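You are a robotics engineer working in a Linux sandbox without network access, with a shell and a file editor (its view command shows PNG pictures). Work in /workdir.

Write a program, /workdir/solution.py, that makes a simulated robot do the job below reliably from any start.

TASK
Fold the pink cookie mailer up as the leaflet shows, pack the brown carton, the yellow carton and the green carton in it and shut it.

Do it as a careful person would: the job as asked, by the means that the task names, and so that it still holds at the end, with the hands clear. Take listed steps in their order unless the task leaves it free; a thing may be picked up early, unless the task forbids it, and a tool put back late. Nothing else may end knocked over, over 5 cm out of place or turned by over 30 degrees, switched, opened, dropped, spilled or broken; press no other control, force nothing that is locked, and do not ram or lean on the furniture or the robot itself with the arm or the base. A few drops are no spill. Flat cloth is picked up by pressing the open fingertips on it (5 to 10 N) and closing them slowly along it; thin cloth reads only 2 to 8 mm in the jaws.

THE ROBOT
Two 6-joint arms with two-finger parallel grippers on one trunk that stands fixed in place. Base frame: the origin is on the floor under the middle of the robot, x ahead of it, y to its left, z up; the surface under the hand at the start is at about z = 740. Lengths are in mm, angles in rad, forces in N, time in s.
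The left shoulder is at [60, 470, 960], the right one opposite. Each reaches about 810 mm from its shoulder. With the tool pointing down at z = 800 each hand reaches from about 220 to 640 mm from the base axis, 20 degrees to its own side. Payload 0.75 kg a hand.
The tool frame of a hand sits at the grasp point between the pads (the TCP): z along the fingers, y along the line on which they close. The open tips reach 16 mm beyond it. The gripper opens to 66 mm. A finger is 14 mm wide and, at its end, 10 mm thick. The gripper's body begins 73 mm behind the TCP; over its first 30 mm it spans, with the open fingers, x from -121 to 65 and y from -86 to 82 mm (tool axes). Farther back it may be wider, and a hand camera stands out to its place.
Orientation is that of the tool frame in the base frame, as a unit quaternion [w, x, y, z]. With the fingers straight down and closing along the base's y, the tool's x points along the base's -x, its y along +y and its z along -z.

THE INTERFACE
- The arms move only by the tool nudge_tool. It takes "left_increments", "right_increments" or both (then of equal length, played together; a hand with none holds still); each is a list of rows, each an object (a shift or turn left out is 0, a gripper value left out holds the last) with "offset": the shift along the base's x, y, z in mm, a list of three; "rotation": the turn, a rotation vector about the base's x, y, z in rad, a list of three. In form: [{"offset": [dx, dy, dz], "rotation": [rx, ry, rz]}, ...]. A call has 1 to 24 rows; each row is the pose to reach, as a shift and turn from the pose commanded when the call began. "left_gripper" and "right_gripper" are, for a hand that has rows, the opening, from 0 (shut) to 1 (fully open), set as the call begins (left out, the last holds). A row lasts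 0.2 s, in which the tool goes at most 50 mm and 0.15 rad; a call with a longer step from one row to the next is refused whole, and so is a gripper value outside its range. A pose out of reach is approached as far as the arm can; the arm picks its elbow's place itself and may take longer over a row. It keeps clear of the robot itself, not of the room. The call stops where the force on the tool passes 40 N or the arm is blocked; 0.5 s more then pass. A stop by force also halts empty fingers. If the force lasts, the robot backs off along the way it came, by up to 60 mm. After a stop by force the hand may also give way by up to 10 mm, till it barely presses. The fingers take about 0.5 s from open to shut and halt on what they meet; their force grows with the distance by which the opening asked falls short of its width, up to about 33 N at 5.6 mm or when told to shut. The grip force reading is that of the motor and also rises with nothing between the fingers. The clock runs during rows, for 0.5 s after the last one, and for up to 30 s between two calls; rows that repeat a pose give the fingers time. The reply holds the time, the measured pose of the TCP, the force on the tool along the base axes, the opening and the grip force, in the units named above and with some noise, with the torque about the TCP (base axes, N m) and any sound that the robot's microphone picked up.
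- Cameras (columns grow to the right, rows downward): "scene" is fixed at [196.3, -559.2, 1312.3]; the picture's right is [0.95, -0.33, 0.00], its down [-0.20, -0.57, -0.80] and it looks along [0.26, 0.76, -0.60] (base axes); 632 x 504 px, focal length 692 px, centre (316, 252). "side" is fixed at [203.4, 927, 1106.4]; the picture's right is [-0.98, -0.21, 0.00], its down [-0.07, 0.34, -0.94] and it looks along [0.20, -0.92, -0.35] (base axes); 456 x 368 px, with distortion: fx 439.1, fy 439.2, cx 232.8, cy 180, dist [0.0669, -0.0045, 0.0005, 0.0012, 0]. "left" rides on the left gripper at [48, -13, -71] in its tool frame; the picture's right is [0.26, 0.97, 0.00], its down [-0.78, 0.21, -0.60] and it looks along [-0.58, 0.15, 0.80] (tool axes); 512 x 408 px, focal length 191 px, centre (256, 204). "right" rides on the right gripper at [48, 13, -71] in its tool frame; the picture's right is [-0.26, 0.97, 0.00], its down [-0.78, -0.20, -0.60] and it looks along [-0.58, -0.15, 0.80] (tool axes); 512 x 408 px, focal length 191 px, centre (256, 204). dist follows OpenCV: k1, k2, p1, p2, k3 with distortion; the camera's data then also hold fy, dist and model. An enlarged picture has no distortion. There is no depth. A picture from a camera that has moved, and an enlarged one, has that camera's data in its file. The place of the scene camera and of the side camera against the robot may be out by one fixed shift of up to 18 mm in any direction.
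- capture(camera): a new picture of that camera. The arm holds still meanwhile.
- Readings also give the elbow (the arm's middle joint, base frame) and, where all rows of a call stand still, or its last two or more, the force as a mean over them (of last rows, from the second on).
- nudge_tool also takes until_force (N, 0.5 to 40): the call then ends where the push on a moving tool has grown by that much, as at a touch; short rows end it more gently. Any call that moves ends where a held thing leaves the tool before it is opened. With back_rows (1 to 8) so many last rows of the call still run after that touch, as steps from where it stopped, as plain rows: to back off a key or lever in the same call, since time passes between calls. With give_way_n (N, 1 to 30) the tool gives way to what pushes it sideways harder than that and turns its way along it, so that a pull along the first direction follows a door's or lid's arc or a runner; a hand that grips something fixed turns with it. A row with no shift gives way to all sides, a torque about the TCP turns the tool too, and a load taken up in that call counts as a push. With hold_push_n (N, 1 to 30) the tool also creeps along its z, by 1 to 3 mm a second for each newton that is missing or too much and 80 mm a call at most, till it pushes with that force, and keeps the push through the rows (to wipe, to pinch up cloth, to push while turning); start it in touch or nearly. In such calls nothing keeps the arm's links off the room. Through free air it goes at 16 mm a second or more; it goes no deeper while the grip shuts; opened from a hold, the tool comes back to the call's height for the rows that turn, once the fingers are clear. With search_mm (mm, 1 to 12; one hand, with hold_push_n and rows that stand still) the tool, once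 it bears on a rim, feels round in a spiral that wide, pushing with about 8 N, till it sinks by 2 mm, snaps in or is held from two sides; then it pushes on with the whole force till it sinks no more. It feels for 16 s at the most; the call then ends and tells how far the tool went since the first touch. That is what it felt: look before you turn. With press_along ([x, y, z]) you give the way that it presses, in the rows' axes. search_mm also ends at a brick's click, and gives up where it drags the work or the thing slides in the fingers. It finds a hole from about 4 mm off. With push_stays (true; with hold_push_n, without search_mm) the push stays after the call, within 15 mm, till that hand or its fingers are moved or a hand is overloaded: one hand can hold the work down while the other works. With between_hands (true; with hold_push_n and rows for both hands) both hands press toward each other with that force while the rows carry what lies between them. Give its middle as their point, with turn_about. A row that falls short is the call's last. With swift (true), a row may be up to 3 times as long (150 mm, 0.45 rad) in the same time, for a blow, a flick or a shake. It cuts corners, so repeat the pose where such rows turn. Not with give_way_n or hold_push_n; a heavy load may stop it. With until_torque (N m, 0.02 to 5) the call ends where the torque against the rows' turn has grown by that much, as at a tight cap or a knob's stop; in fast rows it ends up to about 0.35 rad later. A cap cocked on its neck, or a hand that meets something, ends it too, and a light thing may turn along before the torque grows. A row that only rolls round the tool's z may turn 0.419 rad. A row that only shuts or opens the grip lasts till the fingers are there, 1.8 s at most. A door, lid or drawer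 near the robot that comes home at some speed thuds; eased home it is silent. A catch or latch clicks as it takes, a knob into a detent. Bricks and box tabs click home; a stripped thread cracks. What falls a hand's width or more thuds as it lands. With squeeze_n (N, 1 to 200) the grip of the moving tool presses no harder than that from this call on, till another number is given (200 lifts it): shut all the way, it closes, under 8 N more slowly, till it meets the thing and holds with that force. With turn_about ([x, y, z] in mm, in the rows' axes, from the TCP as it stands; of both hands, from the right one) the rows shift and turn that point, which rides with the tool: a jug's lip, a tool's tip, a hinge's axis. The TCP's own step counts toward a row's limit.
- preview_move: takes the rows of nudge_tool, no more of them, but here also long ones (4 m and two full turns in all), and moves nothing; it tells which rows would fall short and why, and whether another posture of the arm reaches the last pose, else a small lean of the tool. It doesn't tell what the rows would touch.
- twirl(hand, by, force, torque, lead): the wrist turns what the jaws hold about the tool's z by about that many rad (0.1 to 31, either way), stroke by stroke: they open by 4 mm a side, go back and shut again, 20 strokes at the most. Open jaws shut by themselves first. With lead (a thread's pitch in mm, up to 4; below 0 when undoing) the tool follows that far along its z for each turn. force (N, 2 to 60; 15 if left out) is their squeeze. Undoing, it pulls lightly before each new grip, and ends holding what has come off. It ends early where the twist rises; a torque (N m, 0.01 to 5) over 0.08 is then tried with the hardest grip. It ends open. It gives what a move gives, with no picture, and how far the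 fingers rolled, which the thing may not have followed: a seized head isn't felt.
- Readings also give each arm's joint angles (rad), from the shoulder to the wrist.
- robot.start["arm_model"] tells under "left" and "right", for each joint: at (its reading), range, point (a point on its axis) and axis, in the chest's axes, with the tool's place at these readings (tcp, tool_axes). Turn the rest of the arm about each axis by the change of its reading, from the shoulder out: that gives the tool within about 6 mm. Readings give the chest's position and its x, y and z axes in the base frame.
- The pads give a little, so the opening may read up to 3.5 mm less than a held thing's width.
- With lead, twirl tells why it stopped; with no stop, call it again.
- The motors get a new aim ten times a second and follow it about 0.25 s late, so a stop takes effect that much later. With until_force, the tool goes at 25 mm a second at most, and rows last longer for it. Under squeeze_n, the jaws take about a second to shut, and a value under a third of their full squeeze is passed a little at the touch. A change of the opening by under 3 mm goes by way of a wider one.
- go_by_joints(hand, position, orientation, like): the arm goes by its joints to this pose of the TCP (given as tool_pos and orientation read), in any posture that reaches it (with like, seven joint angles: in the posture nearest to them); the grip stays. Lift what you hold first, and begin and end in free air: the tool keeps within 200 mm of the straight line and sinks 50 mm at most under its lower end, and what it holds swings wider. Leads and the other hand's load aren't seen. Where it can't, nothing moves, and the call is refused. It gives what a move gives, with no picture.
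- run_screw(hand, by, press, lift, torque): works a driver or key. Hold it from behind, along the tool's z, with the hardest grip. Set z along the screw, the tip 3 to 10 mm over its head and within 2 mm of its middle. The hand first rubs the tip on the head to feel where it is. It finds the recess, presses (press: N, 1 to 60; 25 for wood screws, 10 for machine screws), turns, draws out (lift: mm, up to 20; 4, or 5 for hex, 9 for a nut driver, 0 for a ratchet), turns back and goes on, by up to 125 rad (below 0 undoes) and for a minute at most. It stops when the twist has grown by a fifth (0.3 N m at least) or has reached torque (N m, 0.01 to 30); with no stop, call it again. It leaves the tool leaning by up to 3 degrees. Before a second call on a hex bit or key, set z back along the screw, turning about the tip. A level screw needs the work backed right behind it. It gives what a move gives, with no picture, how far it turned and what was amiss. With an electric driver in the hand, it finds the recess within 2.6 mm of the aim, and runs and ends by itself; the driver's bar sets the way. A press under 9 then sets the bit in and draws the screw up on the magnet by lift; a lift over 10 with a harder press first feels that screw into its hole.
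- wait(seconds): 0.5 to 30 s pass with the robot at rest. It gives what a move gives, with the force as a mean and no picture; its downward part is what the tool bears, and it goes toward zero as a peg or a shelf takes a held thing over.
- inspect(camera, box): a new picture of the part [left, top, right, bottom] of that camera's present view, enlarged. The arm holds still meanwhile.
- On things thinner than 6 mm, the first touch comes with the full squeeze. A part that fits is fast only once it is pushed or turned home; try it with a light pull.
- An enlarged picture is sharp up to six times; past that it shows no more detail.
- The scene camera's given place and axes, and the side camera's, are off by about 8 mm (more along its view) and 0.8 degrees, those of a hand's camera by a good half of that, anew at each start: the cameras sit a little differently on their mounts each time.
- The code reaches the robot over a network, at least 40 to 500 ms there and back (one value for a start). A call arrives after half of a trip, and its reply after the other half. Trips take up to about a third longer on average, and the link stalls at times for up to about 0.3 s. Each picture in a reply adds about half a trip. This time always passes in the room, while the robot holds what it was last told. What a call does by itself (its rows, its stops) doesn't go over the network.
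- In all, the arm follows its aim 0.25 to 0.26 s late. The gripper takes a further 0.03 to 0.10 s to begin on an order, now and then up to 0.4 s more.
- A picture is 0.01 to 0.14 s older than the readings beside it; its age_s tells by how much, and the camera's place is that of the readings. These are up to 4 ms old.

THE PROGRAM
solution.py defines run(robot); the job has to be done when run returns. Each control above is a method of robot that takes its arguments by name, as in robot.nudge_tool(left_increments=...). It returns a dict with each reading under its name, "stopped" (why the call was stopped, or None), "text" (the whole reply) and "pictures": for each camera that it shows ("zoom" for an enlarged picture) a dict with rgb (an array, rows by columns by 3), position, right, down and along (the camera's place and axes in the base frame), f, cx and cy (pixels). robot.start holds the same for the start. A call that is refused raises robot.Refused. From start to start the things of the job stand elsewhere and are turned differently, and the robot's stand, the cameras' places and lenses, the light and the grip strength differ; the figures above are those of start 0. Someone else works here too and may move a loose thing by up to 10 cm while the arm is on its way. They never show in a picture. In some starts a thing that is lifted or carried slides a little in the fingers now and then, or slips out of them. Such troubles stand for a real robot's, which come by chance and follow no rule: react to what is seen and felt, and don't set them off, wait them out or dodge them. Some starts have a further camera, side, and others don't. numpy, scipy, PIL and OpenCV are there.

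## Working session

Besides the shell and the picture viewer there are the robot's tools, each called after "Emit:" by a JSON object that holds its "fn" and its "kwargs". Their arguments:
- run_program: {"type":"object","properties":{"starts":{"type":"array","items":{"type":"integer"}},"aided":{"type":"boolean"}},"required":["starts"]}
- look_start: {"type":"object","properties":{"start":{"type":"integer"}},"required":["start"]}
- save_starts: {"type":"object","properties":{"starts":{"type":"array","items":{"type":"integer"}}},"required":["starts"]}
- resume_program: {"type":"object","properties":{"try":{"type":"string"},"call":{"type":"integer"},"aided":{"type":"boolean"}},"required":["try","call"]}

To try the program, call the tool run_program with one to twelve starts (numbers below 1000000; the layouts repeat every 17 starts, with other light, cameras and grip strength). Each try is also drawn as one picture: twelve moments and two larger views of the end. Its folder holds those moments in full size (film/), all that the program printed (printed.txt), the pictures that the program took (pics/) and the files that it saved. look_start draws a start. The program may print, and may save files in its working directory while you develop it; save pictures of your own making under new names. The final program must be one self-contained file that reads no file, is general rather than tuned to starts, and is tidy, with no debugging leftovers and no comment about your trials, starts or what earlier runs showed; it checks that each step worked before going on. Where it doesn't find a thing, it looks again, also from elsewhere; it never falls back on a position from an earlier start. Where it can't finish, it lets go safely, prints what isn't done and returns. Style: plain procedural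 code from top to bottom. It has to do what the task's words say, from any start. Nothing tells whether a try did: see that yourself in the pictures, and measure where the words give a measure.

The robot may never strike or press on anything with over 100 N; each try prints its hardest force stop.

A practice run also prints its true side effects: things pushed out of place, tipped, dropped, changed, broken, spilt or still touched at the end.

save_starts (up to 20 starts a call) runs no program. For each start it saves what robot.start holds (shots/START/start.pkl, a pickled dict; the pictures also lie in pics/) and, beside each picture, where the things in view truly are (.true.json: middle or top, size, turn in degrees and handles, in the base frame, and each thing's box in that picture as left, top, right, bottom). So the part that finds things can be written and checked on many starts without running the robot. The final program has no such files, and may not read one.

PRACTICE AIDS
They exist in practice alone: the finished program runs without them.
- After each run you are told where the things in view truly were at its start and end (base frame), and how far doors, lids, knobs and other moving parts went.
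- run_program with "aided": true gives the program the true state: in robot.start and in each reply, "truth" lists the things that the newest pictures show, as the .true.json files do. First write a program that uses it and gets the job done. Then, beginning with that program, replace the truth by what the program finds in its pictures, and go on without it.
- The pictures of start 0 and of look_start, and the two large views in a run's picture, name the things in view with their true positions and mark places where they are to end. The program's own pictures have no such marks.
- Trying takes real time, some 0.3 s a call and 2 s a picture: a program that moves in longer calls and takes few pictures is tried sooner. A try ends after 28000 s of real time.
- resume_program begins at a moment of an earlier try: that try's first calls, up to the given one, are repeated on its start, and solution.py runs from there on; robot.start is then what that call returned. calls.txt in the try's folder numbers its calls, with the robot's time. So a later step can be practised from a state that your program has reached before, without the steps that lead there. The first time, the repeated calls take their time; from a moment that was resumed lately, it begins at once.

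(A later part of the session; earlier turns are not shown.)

```bash
cd /workdir; ls f dev; wc -l f/* dev/*.py; cat f/p1_arms.py
```

```text
dev:
an.py
an10.py
an11.py
an12.py
an13.py
an14.py
an2.py
an3.py
an4.py
an5.py
an6.py
an7.py
an8.py
an9.py
cal.pkl
cal2.py
chk.py
coll.py
e.py
ex.py
fit0.py
geo.py
lib0.py
lib1.py
lib2.py
lib3.py
m2.py
mk.sh
mock.py
model.py
o1.py
o2.py
opt.py
outl.py
sh.sh
sheet.py
st.py
st2.py
st3.py
st4.py
st5.py
top.py
top2.py
util.py
vis1.py
vt.sh

f:
p1_arms.py
p2_model.py
p3_calib.py
   361 f/p1_arms.py
   139 f/p2_model.py
   330 f/p3_calib.py
    18 dev/an.py
    12 dev/an10.py
     7 dev/an11.py
     9 dev/an12.py
    11 dev/an13.py
    12 dev/an14.py
    14 dev/an2.py
    27 dev/an3.py
    13 dev/an4.py
    32 dev/an5.py
    23 dev/an6.py
    24 dev/an7.py
    14 dev/an8.py
    19 dev/an9.py
    70 dev/cal2.py
     8 dev/chk.py
    66 dev/coll.py
     3 dev/e.py
   113 dev/ex.py
    37 dev/fit0.py
    15 dev/geo.py
    80 dev/lib0.py
   147 dev/lib1.py
   173 dev/lib2.py
   190 dev/lib3.py
    13 dev/m2.py
    21 dev/mock.py
    48 dev/model.py
     8 dev/o1.py
     4 dev/o2.py
    55 dev/opt.py
    17 dev/outl.py
    14 dev/sheet.py
    65 dev/st.py
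    73 dev/st2.py
    40 dev/st3.py
    85 dev/st4.py
    92 dev/st5.py
    13 dev/top.py
    19 dev/top2.py
    21 dev/util.py
    64 dev/vis1.py
  2619 total
"""Folds the pink cookie mailer, packs the three cartons in it and shuts it.

The program looks at the mailer, takes the next step that it still needs, and looks again.

Lengths are in mm, forces in N, angles in degrees and joint angles in rad. The mailer's frame
stands on the table under the middle of its floor: u toward the lid, v to the left, z up.
A waypoint is (place of the TCP, tool axes, force to exert), all in the base frame.
"""
import math
from types import SimpleNamespace

import cv2
import numpy as np
from scipy.optimize import least_squares
from scipy.spatial.transform import Rotation

HANDS = ("left", "right")
SIDE = {"left": 1, "right": -1}
OTHER = {"left": "right", "right": "left"}
TABLE = 740.0
OPEN = 66.0
UP = np.array([0.0, 0.0, 1.0])
ZERO = np.zeros(3)
TIP = np.array([0.0, 0.0, 14.0])
FINGERS_DOWN = np.diag([-1.0, 1.0, -1.0])

job = SimpleNamespace()
arms = {hand: SimpleNamespace() for hand in HANDS}


class Trouble(Exception):
    """A step can't go on as planned."""


def need(ok, why):
    if not ok:
        raise Trouble(why)


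# ---------------------------------------------------------------- geometry

def vec(*values):
    return np.array(values, float)


def norm(v):
    return float(np.linalg.norm(v))


def sin(angle):
    return math.sin(math.radians(angle))


def cos(angle):
    return math.cos(math.radians(angle))


def wrap(angle, period=360):
    return (angle + period / 2) % period - period / 2


def rotation(v):
    x, y, z = v
    angle = math.sqrt(x * x + y * y + z * z) + 1e-12
    k = np.array([[0, -z, y], [z, 0, -x], [-y, x, 0]]) / angle
    return np.eye(3) + math.sin(angle) * k + (1 - math.cos(angle)) * k @ k


def rotvec(axes):
    return Rotation.from_matrix(axes).as_rotvec()


def rx(angle):
    return rotation([math.radians(angle), 0, 0])


def ry(angle):
    return rotation([0, math.radians(angle), 0])


def rz(angle):
    return rotation([0, 0, math.radians(angle)])


def tool_axes(hand, back, out, roll):
    """Fingers down, rolled, then the wrist leant out to its own side and back from the robot."""
    return ry(back) @ rx(-SIDE[hand] * out) @ rz(SIDE[hand] * roll) @ FINGERS_DOWN


def tip_corner(axes, toward):
    """The corner of the shut fingertips that leads in a direction, in tool axes."""
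    x, y, _ = toward @ axes
    return vec(7 * np.sign(x) * (abs(x) > 0.03), 9.7 * np.sign(y) * (abs(y) > 0.03), 14)


# ---------------------------------------------------------------- the arms

JOINTS = [0, 1, 3, 4, 5, 6]
FRICTION = vec(3.2, 8.3, 7.3, 3.5, 4.3, 3) * 1e-3    # rad by which a joint trails its command
SAG = vec(0, 3.1, 2.6, 14, 9, 0) * 1e-3              # rad per N m of the arm's own weight
GIVE = vec(8, 3.5, 3.5, 8, 6.5, 15) * 1e-6           # rad per N mm of outer load
MASSES = vec(0.8, 0.35, 0.4, 0.12, 0.55)


def chain(hand, q):
    """The TCP, the tool axes, and each joint's axis and point, at these joint angles."""
    at, axes, points, tcp, tool = arms[hand].model
    turn, shift = np.eye(3), job.chest
    joint_axes, joint_points = [], []
    for angle, axis, point in zip(q - at, axes, points):
        joint_axes.append(turn @ axis)
        joint_points.append(turn @ point + shift)
        step = rotation(axis * angle)
        shift = shift + turn @ (point - step @ point)
        turn = turn @ step
    return turn @ tcp + shift, turn @ tool, np.array(joint_axes), np.array(joint_points)


def jacobian(hand, q):
    place, axes, joint_axes, points = chain(hand, q)
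    return place, axes, np.vstack([np.cross(joint_axes, place - points).T, joint_axes.T])


def slack(hand, q):
    """How far a command has to lead the joints: against weight, and either way against friction."""
    place, axes, joint_axes, points = chain(hand, q)
    centres = np.vstack([(points[1:4] + points[2:5]) / 2, points[5], place + axes @ vec(-12, 0, -115)])
    torque = np.zeros(6)
    for j in range(1, 6):
        lever = centres[j - 1:] - points[j]
        moment = joint_axes[j, 0] * lever[:, 1] - joint_axes[j, 1] * lever[:, 0]
        torque[j] = moment @ MASSES[j - 1:] * 9.81e-3
    return SAG * torque, FRICTION + vec(0, 1.6e-3 * abs(torque[1]), 0, 0, 0, 0)


def true_pose(hand, q, fix=None):
    """Where the tool truly is. fix: offsets of the joints, the camera's mount and the shoulder."""
    fix = arms[hand].fix if fix is None else fix
    place, axes = chain(hand, q + fix[:6])[:2]
    return place + fix[12:], axes


def joints_for(hand, place, axes, q):
    """The joint readings, near q, at which the tool truly has this pose."""
    fix = arms[hand].fix
    q = q + fix[:6]
    for _ in range(40):
        now, now_axes, jac = jacobian(hand, q)
        error = np.r_[place - fix[12:] - now, 200 * rotvec(axes @ now_axes.T)]
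        if norm(error) < 0.02:
            break
        jac[3:] *= 200
        step = np.linalg.solve(jac.T @ jac + 10 * np.eye(6), jac.T @ error)
        q = q + step * min(1, 0.4 / np.abs(step).max())
    return q - fix[:6]


def posture(hand, place, axes):
    """Joint readings for a pose, elbow bent and wrist not flipped; None if it is out of reach."""
    arm = arms[hand]
    upright = arm.q * vec(1, 1, 1, 0, 0, 0) + vec(0, 0, 0, 0, 1.3, arm.q[0])
    for seed in (arm.q, None):
        seed = joints_for(hand, place, FINGERS_DOWN, upright) if seed is None else seed
        q = joints_for(hand, place, axes, seed)
        if q[4] < 0:
            flipped = q * vec(1, 1, 1, 1, -1, 1) + vec(0, 0, 0, math.pi, 0, math.pi)
            q = joints_for(hand, place, axes, flipped)
        q = wrap(q, 2 * math.pi)
        inside = (q > arm.limits[:, 0] + 0.05).all() and (q < arm.limits[:, 1] - 0.03).all()
        if inside and q[2] > 0.25 and q[4] > 0 and norm(true_pose(hand, q)[0] - place) < 0.2:
            return q
    return None


def read_joints(hand):
    return np.array(job.reading[hand + "_joint angles"])[JOINTS]


def read_pose(hand):
    w, x, y, z = job.reading[hand + "_orientation"]
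    return np.array(job.reading[hand + "_tool_pos"], float), Rotation.from_quat([x, y, z, w]).as_matrix()


def measured(hand):
    return true_pose(hand, read_joints(hand))


def width(hand):
    return job.reading[hand + "_grip_width"]


def call(control, **arguments):
    try:
        reply = getattr(job.robot, control)(**arguments)
    except job.robot.Refused as refusal:
        raise Trouble(f"{control} was refused: {refusal}")
    if "left_tool_pos" in reply:
        job.reading = reply
    return reply


def take_up_from_here():
    """After a stop the robot's command is the pose that it stands in."""
    for hand, arm in arms.items():
        arm.sent, arm.q = read_pose(hand), read_joints(hand)
        arm.aim = (*measured(hand), ZERO)
        arm.lead, arm.bend = np.zeros(6), np.zeros(6)


def set_up(robot):
    job.robot, job.reading = robot, robot.start
    job.chest = np.array(robot.start["chest position"], float)
    job.cameras = dict(robot.start["pictures"])
    for hand, arm in arms.items():
        model = robot.start["arm_model"][hand]
        axes = np.array(model["axis"])[JOINTS]
        left, _, right = np.linalg.svd(np.array(model["tool_axes"]).T)
        arm.model = (np.array(model["at"])[JOINTS], axes / np.linalg.norm(axes, axis=1)[:, None],
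                     np.array(model["point"])[JOINTS], np.array(model["tcp"]), left @ right)
        arm.limits = np.array(model["range"])[JOINTS]
        place, tool = read_pose(hand)
        camera = job.cameras[hand]
        arm.mount = (tool.T @ (camera["position"] - place), camera_axes(camera) @ tool)
        arm.fix, arm.offset, arm.opening = np.zeros(15), UP.copy(), OPEN
    take_up_from_here()


# ---------------------------------------------------------------- moving

def line(start, end, step=30, count=None, turn=0.12):
    """Waypoints from one to another, the first left out."""
    (p0, a0, f0), (p1, a1, f1) = start, end
    spin = rotvec(a1 @ a0.T)
    length = norm(p1 - p0) + 0.7 * norm(f1 - f0)
    count = count or max(1, math.ceil(length / step), math.ceil(norm(spin) / turn))
    return [(p0 + (p1 - p0) * k, rotation(spin * k) @ a0, f0 + (f1 - f0) * k)
            for k in np.arange(1, count + 1) / count]


def through(hand, waypoints, step):
    path, last = [], arms[hand].aim
    for waypoint in waypoints if isinstance(waypoints, list) else [waypoints]:
        path += line(last, waypoint, step)
        last = waypoint
    return path


def commands(hand, path):
    """Poses to command so that the soft arm follows a path, and whether it ends with a slow move."""
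    arm, poses = arms[hand], []
    bent, travel = arm.q + arm.bend, np.zeros(6)
    for place, axes, force in path:
        arm.q = joints_for(hand, place + arm.offset, axes, arm.q)
        arm.bend = GIVE * (jacobian(hand, arm.q)[2].T @ np.r_[force, np.cross(axes @ TIP, force)])
        step = arm.q + arm.bend - bent
        bent = bent + step
        arm.lead = np.clip(arm.lead + step / 0.0015, -1, 1)
        sag, friction = slack(hand, arm.q)
        poses.append((*chain(hand, bent + sag + friction * arm.lead)[:2], ZERO))
        travel = np.where(travel * step >= 0, travel + step, step)
    arm.aim = path[-1]
    return poses, np.abs(step).max() < 0.02 and (np.abs(travel[:3]) > 0.002).any()


def send(rows, grips, options):
    """Plays rows of commanded poses in calls of the length allowed; returns the last reply."""
    for first in range(0, max(map(len, rows.values())), 24):
        arguments = dict(options)
        for hand, poses in rows.items():
            poses = poses[first:first + 24]
            place, axes = arms[hand].sent[:2]
            arguments[hand + "_increments"] = [
                {"offset": (p - place).tolist(), "rotation": rotvec(a @ axes.T).tolist()} for p, a, _ in poses]
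            if hand in grips:
                arguments[hand + "_gripper"] = grips[hand] / OPEN
        reply = call("nudge_tool", **arguments)
        for hand, poses in rows.items():
            arms[hand].sent = poses[first:first + 24][-1][:2]
        if reply["stopped"]:
            break
    return reply


def play(paths, grips=None, free=False, again=True, **options):
    """Moves the hands along their paths together. free: they touch nothing, so what is missed is learnt."""
    grips = grips or {}
    count = max(map(len, paths.values()))
    paths = {hand: path + [path[-1]] * (count - len(path)) for hand, path in paths.items()}
    plans = {hand: commands(hand, path) for hand, path in paths.items()}
    rows = {hand: [(*arms[hand].sent, ZERO)] for hand in paths}
    for i in range(count):
        parts = max(len(line(rows[hand][-1], plans[hand][0][i], 48, turn=0.145)) for hand in paths)
        for hand in paths:
            rows[hand] += line(rows[hand][-1], plans[hand][0][i], count=parts)
    for hand, opening in grips.items():
        arms[hand].opening = opening
    reply = send({hand: poses[1:] for hand, poses in rows.items()}, grips, options)
    if reply["stopped"]:
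        rest = {hand: paths.get(hand, [arms[hand].aim]) for hand in HANDS}
        take_up_from_here()
        need(again and "left the tool" in reply["stopped"] and not job.carrying, reply["stopped"])
        misses = [sum(norm(paths[hand][i][0] - measured(hand)[0]) for hand in paths) for i in range(count)]
        done = int(np.argmin(misses))
        rest = {hand: path[min(done, len(path) - 1):] + path[-1:] for hand, path in rest.items()}
        return play(rest, grips, False, False, **options)
    for hand, (_, slow) in plans.items():
        arm = arms[hand]
        if free and slow and not arm.aim[2].any():
            miss = np.clip(arm.aim[0] - measured(hand)[0], -4, 4)
            arm.offset = np.clip(arm.offset + 0.5 * miss, -12, 12)
    return reply


def move(hand, waypoints, step=30, grip=None, **options):
    return play({hand: through(hand, waypoints, step)}, {} if grip is None else {hand: grip}, **options)


def move_both(waypoints, step, **options):
    return play({hand: through(hand, waypoints[hand], step) for hand in HANDS}, **options)


def set_grip(hand, opening, **options):
    return play({hand: [arms[hand].aim]}, {hand: opening}, **options)


def swing(goals, grips=None):
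    """Takes hands through free air to their goals, all joints turning evenly."""
    paths = {}
    for hand, goal in goals.items():
        start, end = arms[hand].q, posture(hand, *goal[:2])
        need(end is not None, f"the {hand} hand can't reach {np.round(goal[0])}")
        probe = [(*true_pose(hand, start + (end - start) * k), ZERO) for k in np.linspace(0, 1, 7)]
        pace = max(max(norm(b[0] - a[0]) / 44, norm(rotvec(b[1] @ a[1].T)) / 0.13)
                   for a, b in zip(probe, probe[1:]))
        count = max(1, math.ceil(6 * pace), math.ceil(np.abs(end - start).max() / 0.16))
        paths[hand] = [(*true_pose(hand, start + (end - start) * k), ZERO)
                       for k in np.arange(1, count + 1) / count]
    play(paths, grips, free=True)


def settle(hand):
    """Corrects the command till the tool stands within a millimetre of its aim."""
    arm = arms[hand]
    for _ in range(3):
        miss = arm.aim[0] - measured(hand)[0]
        if norm(miss) < 1:
            break
        arm.offset = np.clip(arm.offset + 0.7 * miss, -14, 14)
        play({hand: [arm.aim]})


def shifted(waypoint, u=0, v=0, z=0, back=0):
    """A waypoint without force, shifted along the mailer's axes and back along the fingers."""
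    place, axes, _ = waypoint
    return place + job.axes @ vec(u, v, z) - back * axes[:, 2], axes, ZERO


def pressing(waypoint, force):
    return waypoint[0], waypoint[1], -force * UP
```

```bash
cd /workdir; cat f/p2_model.py; cat f/p3_calib.py
```

```text
# ---------------------------------------------------------------- the mailer and the cartons

CARD = 2.7
CARTON = vec(72, 40, 28)
COLOURS = ("brown", "yellow", "green")


def build_panels():
    """name -> (parent, point on the crease, the crease's axis, outline), in the flat blank."""
    def mirrored(points):
        return points + [(u, -v) for u, v in points[::-1]]

    panels = {
        "floor": (None, None, None, mirrored([(-51.4, 93.2), (51.4, 93.2)])),
        "front": ("floor", (-51.4, 0), (0, 1),
                  mirrored([(-51.4, 90), (-108.8, 90), (-108.8, 10.5), (-101, 7.5), (-98, 0)])),
        "back": ("floor", (51.4, 0), (0, -1), mirrored([(51.4, 90), (109.4, 90)])),
        "lid": ("back", (109.4, 0), (0, -1), mirrored([(109.4, 82.6), (201.3, 82.6), (201.4, 84), (208.8, 84)])),
        "tuck": ("lid", (208.8, 0), (0, -1), mirrored(
            [(208.8, 78.4), (237, 78.4), (244.8, 77.2), (253.8, 71.2), (257.7, 65.2), (259.6, 56.8)])),
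    }
    ear = [(54.3, 90), (54.3, 133.3), (58.2, 137.2), (90.9, 137.2), (105.3, 111.7), (106.8, 90)]
    wing = [(111.6, 82.6), (113.7, 93.7), (119.7, 104.2), (130.2, 114.7), (141.6, 123.7), (153.3, 131.2),
            (183.9, 131.2), (201.3, 84), (201.3, 82.6)]
    outer = [(-51.4, 93.2), (-52.5, 99.7), (-52.5, 151.6), (52.5, 151.6), (52.5, 99.7), (51.4, 93.2)]
    top = [(-48.3, 151.6), (-48, 158.3), (48, 158.3), (48.3, 151.6)]
    inner = [(-48, 158.3), (-45, 213.3), (-9, 213.3), (-7.5, 216.3), (7.5, 216.3), (9, 213.3), (45, 213.3),
             (48, 158.3)]
    for side, s in SIDE.items():
        for name, parent, crease, outline in (
                ("front ear", "front", 90, [(-u, v) for u, v in ear]), ("back ear", "back", 90, ear),
                ("wing", "lid", 82.2, wing), ("outer", "floor", 93.2, outer),
                ("top", side + " outer", 151.4, top), ("inner", side + " top", 158.3, inner)):
            panels[f"{side} {name}"] = (parent, (0, s * crease), (s, 0), [(u, s * v) for u, v in outline])
    return panels


PANELS = build_panels()


def panel_frames(angles):
    """name -> (turn, shift) that takes a panel from the flat blank to its folded place."""
    frames = {"floor": (np.eye(3), ZERO)}
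    for name, (parent, point, axis, _) in PANELS.items():
        if parent:
            turn, shift = frames[parent]
            pivot = vec(*point, CARD / 2)
            fold = rotation(vec(*axis, 0) * math.radians(angles[name]))
            frames[name] = (turn @ fold, shift + turn @ (pivot - fold @ pivot))
    return frames


def cut_edges(step):
    """Points along the blank's cut edges: panel, place, outward normal, and whether they face a slit."""
    outlines = {name: np.array(panel[3], np.float32) for name, panel in PANELS.items()}

    def on_card(point):
        return any(cv2.pointPolygonTest(o, tuple(map(float, point)), False) >= 0 for o in outlines.values())

    found = []
    for name, outline in outlines.items():
        for a, b in zip(outline, np.roll(outline, -1, 0)):
            length = norm(b - a)
            if length < 5:
                continue
            normal = vec(b[1] - a[1], a[0] - b[0]) / length
            if cv2.pointPolygonTest(outline, tuple(map(float, (a + b) / 2 + 0.3 * normal)), False) > 0:
                normal = -normal
            count = max(1, int(length / step))
            for point in a + np.outer((np.arange(count) + 0.5) / count, b - a):
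                if not on_card(point + normal):
                    found.append((name, vec(*point, CARD), vec(*normal, 0), on_card(point + 5 * normal)))
    return found


RIM = np.array([point for _, point, _, slit in cut_edges(5) if not slit])
RIM_NORMALS = np.array([normal for _, _, normal, slit in cut_edges(5) if not slit])


def set_frame(x, y, yaw):
    job.origin, job.yaw, job.axes = vec(x, y, TABLE), yaw, rz(yaw)


def frame():
    return vec(*job.origin[:2], job.yaw)


def to_base(points):
    return np.asarray(points, float) @ job.axes.T + job.origin


def to_mailer(points):
    return (points - job.origin) @ job.axes


def spot(target, axes, point=TIP, force=ZERO):
    """The waypoint that puts a point of the tool on a target; the rest is in the mailer's frame."""
    axes = job.axes @ axes
    return to_base(target) - axes @ point, axes, job.axes @ force


def where(hand, point=TIP):
    """Where a point of the tool is, in the mailer's frame."""
    place, axes = measured(hand)
    return to_mailer(place + axes @ point)


# ---------------------------------------------------------------- the hand's bulk

def hand_blocks(hand, opening):
    """The hand as blocks (low corner, high corner) in tool axes; the fingers come first."""
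    blocks = []
    for z0, z1, x0, x1, thick in ((0, 14, -9, 8, 9.7), (-15, 0, -15, 11, 13), (-32, -15, -22, 15, 19),
                                  (-57, -32, -30, 27, 27), (-73, -57, -22, 20, 27)):
        blocks.append(((x0, opening / 2, z0), (x1, opening / 2 + thick, z1)))
        blocks.append(((x0, -opening / 2 - thick, z0), (x1, -opening / 2, z1)))
    y = -13 * SIDE[hand]
    return np.array(blocks + [
        ((-24, -82, -97), (20, 82, -73)), ((-42, -82, -101), (32, 82, -95)), ((20, y - 13, -93), (65, y + 13, -68)),
        ((-121, -23, -138), (-68, 23, -93)), ((-70, -20, -136), (-40, 20, -112)),
        ((-44, -24, -132), (16, 24, -86)), ((-32, -32, -235), (32, 32, -130))], float)


def block_edges(low, high, step=9):
    """Points along the edges of a block."""
    ticks = [np.linspace(a, b, max(2, math.ceil((b - a) / step) + 1)) for a, b in zip(low, high)]
    points = np.stack(np.meshgrid(*ticks), -1).reshape(-1, 3)
    return points[((points == low) | (points == high)).sum(1) >= 2]


def gap_to_blocks(points, blocks):
    """Distance from each point to each block; below 0 inside."""
    over = np.maximum(blocks[:, 0] - points[:, None], points[:, None] - blocks[:, 1])
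    return np.linalg.norm(np.maximum(over, 0), axis=2) + np.minimum(over.max(2), 0)


STAND = np.array([[(-200, -560, 775), (187, 560, 848)]], float)


# ---------------------------------------------------------------- pictures

def camera_axes(camera):
    return np.array([camera["right"], camera["down"], camera["along"]])


def placed(camera, position, axes):
    return dict(camera, position=position, right=axes[0], down=axes[1], along=axes[2])


def hand_camera(hand, q, camera, fix):
    """A hand's camera at its true place for these joint readings."""
    place, axes = true_pose(hand, q, fix)
    position, mount = arms[hand].mount
    return placed(camera, place + axes @ (position + fix[6:9]), mount @ rotation(fix[9:12]).T @ axes.T)


def project(camera, points):
    local = (points - camera["position"]) @ camera_axes(camera).T
    depth = np.maximum(local[..., 2:], 1e-3)
    return local[..., :2] / depth * camera["f"] + (camera["cx"], camera["cy"])


def in_view(camera, pixels, margin=3):
    rows, columns = camera["rgb"].shape[:2]
    return (pixels > margin).all(-1) & (pixels < (columns - margin, rows - margin)).all(-1)


def sample(image, pixels):
    """The image's values at pixel places, interpolated."""
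    grid = np.clip(pixels.reshape(-1, pixels.shape[-2], 2) - 0.5, -1, 5000).astype(np.float32)
    values = cv2.remap(image, grid, None, cv2.INTER_LINEAR, borderMode=cv2.BORDER_REPLICATE)
    return values.reshape(pixels.shape[:-1] + image.shape[2:])


def camera_now(name):
    if name in HANDS:
        return hand_camera(name, read_joints(name), job.cameras[name], arms[name].fix)
    return job.cameras[name]


def picture(name, points=None):
    """A new picture, enlarged around the points if any are given; None if they aren't in view."""
    camera = camera_now(name)
    if points is None:
        reply = call("capture", camera=name)
    else:
        size = np.array(camera["rgb"].shape[1::-1])
        pixels = project(camera, points)
        low, high = np.clip(pixels.min(0), 0, size), np.clip(pixels.max(0), 0, size)
        if (high - low).min() < 12:
            return None
        half = size * np.clip(((high - low) / size).max(), 1 / 6, 1) / 2
        middle = np.clip((low + high) / 2, half, size - half)
        reply = call("inspect", camera=name, box=[int(x) for x in (*(middle - half), *(middle + half))])
    shot = next(iter(reply["pictures"].values()))
    camera = camera_now(name)
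    return dict(placed(shot, camera["position"], camera_axes(camera)), name=name)


def pinkness(rgb):
    smooth = cv2.GaussianBlur(rgb.astype(np.float32), (0, 0), 0.7)
    return (smooth[..., 0] + smooth[..., 2] - 2 * smooth[..., 1]) / (smooth.sum(2) + 150)


def robot_mask(view):
    """1 where the dark robot hides the room, else 0."""
    pink, grey = pinkness(view["rgb"]), view["rgb"].astype(np.float32).mean(2)
    level = 0.45 * np.median(grey[pink > 0.06]) if (pink > 0.06).any() else 60
    dark = cv2.morphologyEx((grey < level).astype(np.uint8), cv2.MORPH_OPEN, np.ones((9, 9)))
    return cv2.dilate(dark, np.ones((5, 5))).astype(np.float32)


def edge_normals(view, points, along, outward):
    """Where edge points lie in a picture, and the edges' outward normals there."""
    pixels = project(view, points)
    tangent = project(view, points + 0.5 * along) - pixels
    normals = np.stack([tangent[:, 1], -tangent[:, 0]], 1)
    normals *= np.sign((normals * (project(view, points + 0.5 * outward) - pixels)).sum(1))[:, None]
    return pixels, normals / (np.linalg.norm(normals, axis=1)[:, None] + 1e-9)


def strongest_fall(image, pixels, normals, span):
    """The steepest fall of an image along each normal: its place, its height and the value before it."""
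    steps = np.arange(-span - 1.5, span + 1.51, 0.25)
    values = sample(image, pixels[:, None] + normals[:, None] * steps[:, None])
    fall = values[:, :-12] - values[:, 12:]
    rows, best = np.arange(len(fall)), fall.argmax(1)
    near = np.abs(np.arange(fall.shape[1]) - best[:, None]) < 8
    weight = np.clip(fall - 0.7 * fall[rows, best][:, None], 0, None) * near
    offset = (weight * steps[6:-6]).sum(1) / (weight.sum(1) + 1e-9)
    return pixels + normals * offset[:, None], fall[rows, best], values[rows, best]


# ---------------------------------------------------------------- finding the flat blank

def table_grid(step):
    xs, ys = np.arange(-60, 860, step), np.arange(-560, 700, step)
    return np.stack([*np.meshgrid(xs, ys), np.full((len(ys), len(xs)), TABLE)], -1)


def search_blank(views):
    """The pose at which the blank's shape best covers the pink on the table, and the share that fits."""
    step, half = 5, 58
    grid = table_grid(step)
    evidence = np.zeros(grid.shape[:2], np.float32)
    for view in views:
        signs = np.where(robot_mask(view) > 0, 0, np.where(pinkness(view["rgb"]) > 0.035, 1, -1))
        pixels = project(view, grid)
        evidence += sample(signs.astype(np.float32), pixels) * in_view(view, pixels)
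    evidence = cv2.copyMakeBorder(np.clip(evidence, -1, 1), *[half] * 4, cv2.BORDER_CONSTANT)
    best = (-1, None)
    for yaw in range(-180, 180, 4):
        shape = np.zeros((2 * half + 1,) * 2, np.uint8)
        for panel in PANELS.values():
            outline = np.array(panel[3]) @ rz(yaw)[:2, :2].T / step + half
            cv2.fillPoly(shape, [np.round(outline).astype(np.int32)], 1)
        template = 2.0 * shape - cv2.dilate(shape, np.ones((9, 9)))
        scores = cv2.matchTemplate(evidence, template.astype(np.float32), cv2.TM_CCORR)
        _, score, _, (column, row) = cv2.minMaxLoc(scores)
        best = max(best, (score / np.abs(template).sum(), (*grid[row, column, :2], yaw)))
    return best[1], best[0]


def rim_hits(view, axes, origin, span):
    """The blank's rim in a picture: points of the rim, their normals and the pixels where they show."""
    if "pink" not in view:
        view.update(pink=pinkness(view["rgb"]), hidden=robot_mask(view))
    pixels, normals = edge_normals(view, RIM @ axes.T + origin, np.cross(RIM_NORMALS, UP) @ axes.T,
                                   RIM_NORMALS @ axes.T)
    hits, fall, before = strongest_fall(view["pink"], pixels, normals, span)
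    ok = in_view(view, pixels) & (fall > 0.025) & (before > 0.04) & (sample(view["hidden"], hits) < 0.5)
    return RIM[ok], normals[ok], hits[ok]


def fit_blank(view, doubt):
    """The flat blank's pose as a camera sees it that may be turned by doubt degrees; None if unseen."""
    signs = np.where(robot_mask(view) > 0, 0, np.where(pinkness(view["rgb"]) > 0.035, 1, -1))
    signs = cv2.GaussianBlur(signs.astype(np.float32), (0, 0), 2)
    ticks, eye = np.linspace(-doubt, doubt, 13), view["position"]
    tilts = np.radians([(a, b, c) for a in ticks for b in ticks for c in ticks[::2]]) @ camera_axes(view)
    turns = Rotation.from_rotvec(tilts).as_matrix()

    def seen(margin):
        points = to_base(RIM + margin * RIM_NORMALS)[::2]
        pixels = project(view, np.einsum("kij,nj->kni", turns, points - eye) + eye)
        return sample(signs, pixels) * in_view(view, pixels)

    best, most = None, 30
    for k in np.argsort(-np.minimum(seen(-6), -seen(8)).sum(1))[:3]:
        axes, origin = turns[k] @ job.axes, turns[k] @ (job.origin - eye) + eye
        for span in (16, 10, 7, 5, 3, 2, 1.5):
            points, normals, hits = rim_hits(view, axes, origin, span)
            if len(points) < 20:
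                break
            points = points @ axes.T + origin
            middle = points.mean(0)

            def misses(x):
                moved = (points - middle) @ rotation(x[3:] / 200).T + middle + x[:3]
                return np.r_[((project(view, moved) - hits) * normals).sum(1), 0.02 * x]

            fit = least_squares(misses, np.zeros(6), loss="cauchy", f_scale=max(0.4, span / 5))
            turn = rotation(fit.x[3:] / 200)
            axes, origin = turn @ axes, turn @ (origin - middle) + middle + fit.x[:3]
        else:
            good = (np.abs(fit.fun[:-6]) < 0.7).sum()
            if good > most:
                best, most = (axes, origin), good
    return best


# ---------------------------------------------------------------- calibration

CALIBRATION_POSES = [(0, 0, 0), (40, 10, 40), (15, -30, 85), (-20, 10, 60), (10, -40, 0), (45, -15, -40),
                     (15, 15, -85), (-15, -25, -50)]
FIX_SPREAD = vec(0.015, 0.015, 0.015, 0.05, 0.05, 0.08, 5, 5, 5, 0.01, 0.01, 0.01, 1, 1, 1.5)


def finger_hits(hand, view):
    """The edges of the open fingertips in the hand's own picture, as rim_hits gives them."""
    points, along, outward = [], [], []
    for s in (1, -1):
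        half = width(hand) / 2
        a, b, c = vec(4.9, s * (half + 1.2), 15), vec(4.9, s * half, 15), vec(-4.9, s * half, 15)
        for start, end in ((a + vec(2.24, s * 4.97, -11), a), (b, c), (c, c + vec(-6.37, s * 1.68, -16))):
            for k in np.linspace(0.08, 0.92, 10):
                points.append(start + (end - start) * k)
                along.append((end - start) / norm(end - start))
                outward.append(points[-1] - vec(0, s * (half + 3.5), 6))
    points, along, outward = map(np.array, (points, along, outward))
    place, axes = measured(hand)
    dark = -cv2.GaussianBlur(view["rgb"].astype(np.float32).mean(2), (0, 0), 0.7)
    scale = view["f"] / 190

    def edges(shift):
        return edge_normals(view, points @ axes.T + place + shift, along @ axes.T, outward @ axes.T)

    def contrast(shift):
        pixels, normals = edges(shift)
        step = 2.2 * scale * normals
        return np.minimum(sample(dark, pixels - step) - sample(dark, pixels + step), 40).mean()

    ticks = np.arange(-10, 10.1, 1.25)
    shift = max((vec(a, b, c) @ camera_axes(view) for a in ticks for b in ticks for c in (-6, 0, 6)), key=contrast)
    for span in (3, 1.5, 1, 1):
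        pixels, normals = edges(shift)
        hits, fall, _ = strongest_fall(dark, pixels, normals, span * scale)
        ok = (fall > 12) & in_view(view, pixels)
        if ok.sum() < 8:
            break
        shift = least_squares(lambda x: ((edges(x)[0] - hits) * normals).sum(1)[ok] / scale, shift,
                              loss="cauchy", f_scale=0.3).x
    return points[ok], normals[ok] / scale, hits[ok]


def calibration_pose(hand, out, back, roll, chance):
    """A pose near that leaning from which the hand sees the blank and is well clear of everything."""
    s = SIDE[hand]
    bulk = hand_blocks(hand, OPEN).reshape(-1, 3)
    for tries in range(2000):
        jitter = chance.normal(size=3) * tries / 30
        axes = rx(-s * (out + jitter[0])) @ ry(back + jitter[1]) @ rz(s * roll + jitter[2]) @ FINGERS_DOWN
        place = job.origin + chance.uniform((-80, -80, 100), (100, 220, 140)) * vec(1, s, 1)
        x, _, z = (bulk @ axes.T + place).T
        if z.min() < TABLE + 60 or x.max() > 560 or ((x < 230) & (z < TABLE + 150)).any():
            continue
        eye, ray = place + axes @ arms[hand].mount[0], axes @ vec(-0.3, 0.08 * s, 0.95)
        u, v, _ = to_mailer(eye + ray * (TABLE - eye[2]) / ray[2])
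        if -50 < u < 150 and abs(v) < 130:
            q = posture(hand, place, axes)
            if q is not None and q[4] > 0.3:
                return place, axes, ZERO
    return None


def fit_fixes(sights):
    """Fits both arms' offsets and the blank's pose to all sights; returns the share of each that fits."""
    start = np.r_[arms["left"].fix, arms["right"].fix, frame(), 0]

    def misses(x):
        found = []
        for hand, q, view, of_fingers, (points, normals, hits) in sights:
            fix = x[:15] if hand == "left" else x[15:30]
            place, axes = true_pose(hand, q, fix) if of_fingers else (vec(*x[30:32], TABLE + x[33]), rz(x[32]))
            pixels = project(hand_camera(hand, q, view, fix), points @ axes.T + place)
            found.append(((pixels - hits) * normals).sum(1) * (1 if of_fingers else 0.5))
        return found

    spread, centre = np.r_[FIX_SPREAD, FIX_SPREAD, 50, 50, 20, 2], np.r_[np.zeros(30), start[30:]]
    x = least_squares(lambda x: np.concatenate([0.7 * (x - centre) / spread, *misses(x)]), start, loss="soft_l1",
                      f_scale=0.5, x_scale=np.r_[FIX_SPREAD, FIX_SPREAD, 10, 10, 1, 2], max_nfev=30).x
    arms["left"].fix, arms["right"].fix = x[:15] - np.r_[np.zeros(14), x[33]], x[15:30] - np.r_[np.zeros(14), x[33]]
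    set_frame(*x[30:33])
    for hand, arm in arms.items():
        arm.aim = (*true_pose(hand, arm.q), ZERO)
    return [np.mean(np.abs(miss) < 1.2) for miss in misses(x) if len(miss)]


def parked(hand):
    return vec(320, SIDE[hand] * 340, TABLE + 260), tool_axes(hand, 0, 0, -45), ZERO


def fixed_cameras():
    return [name for name in job.cameras if name not in HANDS]


def fixed_views_of_blank():
    views = [picture(name, to_base(RIM + 45 * RIM_NORMALS)) for name in fixed_cameras()]
    return [view for view in views if view]


def find_blank():
    """Finds the flat blank roughly, with the fixed cameras or else from above with the hands."""
    swing({hand: parked(hand) for hand in HANDS})
    views = [picture("scene")]
    pose, share = search_blank(views)
    for y in (130, 300, -50):
        if share > 0.55:
            break
        hand = "left" if y > 0 else "right"
        swing({hand: (vec(370, y, TABLE + 300), FINGERS_DOWN, ZERO), OTHER[hand]: parked(OTHER[hand])})
        pose, share = max((pose, share), search_blank([picture("scene")]), search_blank([picture(hand)]),
                          key=lambda found: found[1])
    need(share > 0.3, "the flat mailer isn't to be seen")
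    set_frame(*pose)


def calibrate():
    """Learns where fingers and cameras truly are, from how they see the flat blank."""
    find_blank()
    chance, sights = np.random.default_rng(1), []

    def sight(hand):
        view = picture(hand)
        pose = fit_blank(view, 9)
        if pose:
            sights.append((hand, read_joints(hand), view, False, rim_hits(view, *pose, 1.5)))
        return view

    for hand in HANDS:
        swing({hand: viewpoint(hand), OTHER[hand]: parked(OTHER[hand])})
        sight(hand)
        for i, leaning in enumerate(CALIBRATION_POSES):
            pose = calibration_pose(hand, *leaning, chance)
            if pose:
                swing({hand: pose})
                view = sight(hand)
                if i % 4 == 0:
                    sights.append((hand, read_joints(hand), view, True, finger_hits(hand, view)))
        place, axes = measured(hand)
        view = picture(hand, vec((0, -55, 15), (0, 55, 15), (-25, 0, 0), (25, 0, 0)) @ axes.T + place)
        sights.append((hand, read_joints(hand), view, True, finger_hits(hand, view)))
        move(hand, shifted(arms[hand].aim, z=80), free=True)
    swing({hand: parked(hand) for hand in HANDS})
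    for hand in HANDS:
        need(sum(s[0] == hand and not s[3] for s in sights) >= 4, f"the {hand} camera saw too little of the mailer")
    shares = fit_fixes(sights)
    need(np.mean(np.array(shares) > 0.6) > 0.8, "the pictures of the flat mailer don't agree")
    job.trusted = list(HANDS)
    for view in fixed_views_of_blank():
        pose = fit_blank(view, 3)
        if pose:
            turn = job.axes @ pose[0].T
            position = turn @ (view["position"] - pose[1]) + job.origin
            if norm(position - view["position"]) < 70:
                job.cameras[view["name"]] = placed(job.cameras[view["name"]], position, camera_axes(view) @ turn.T)
                job.trusted.append(view["name"])
```

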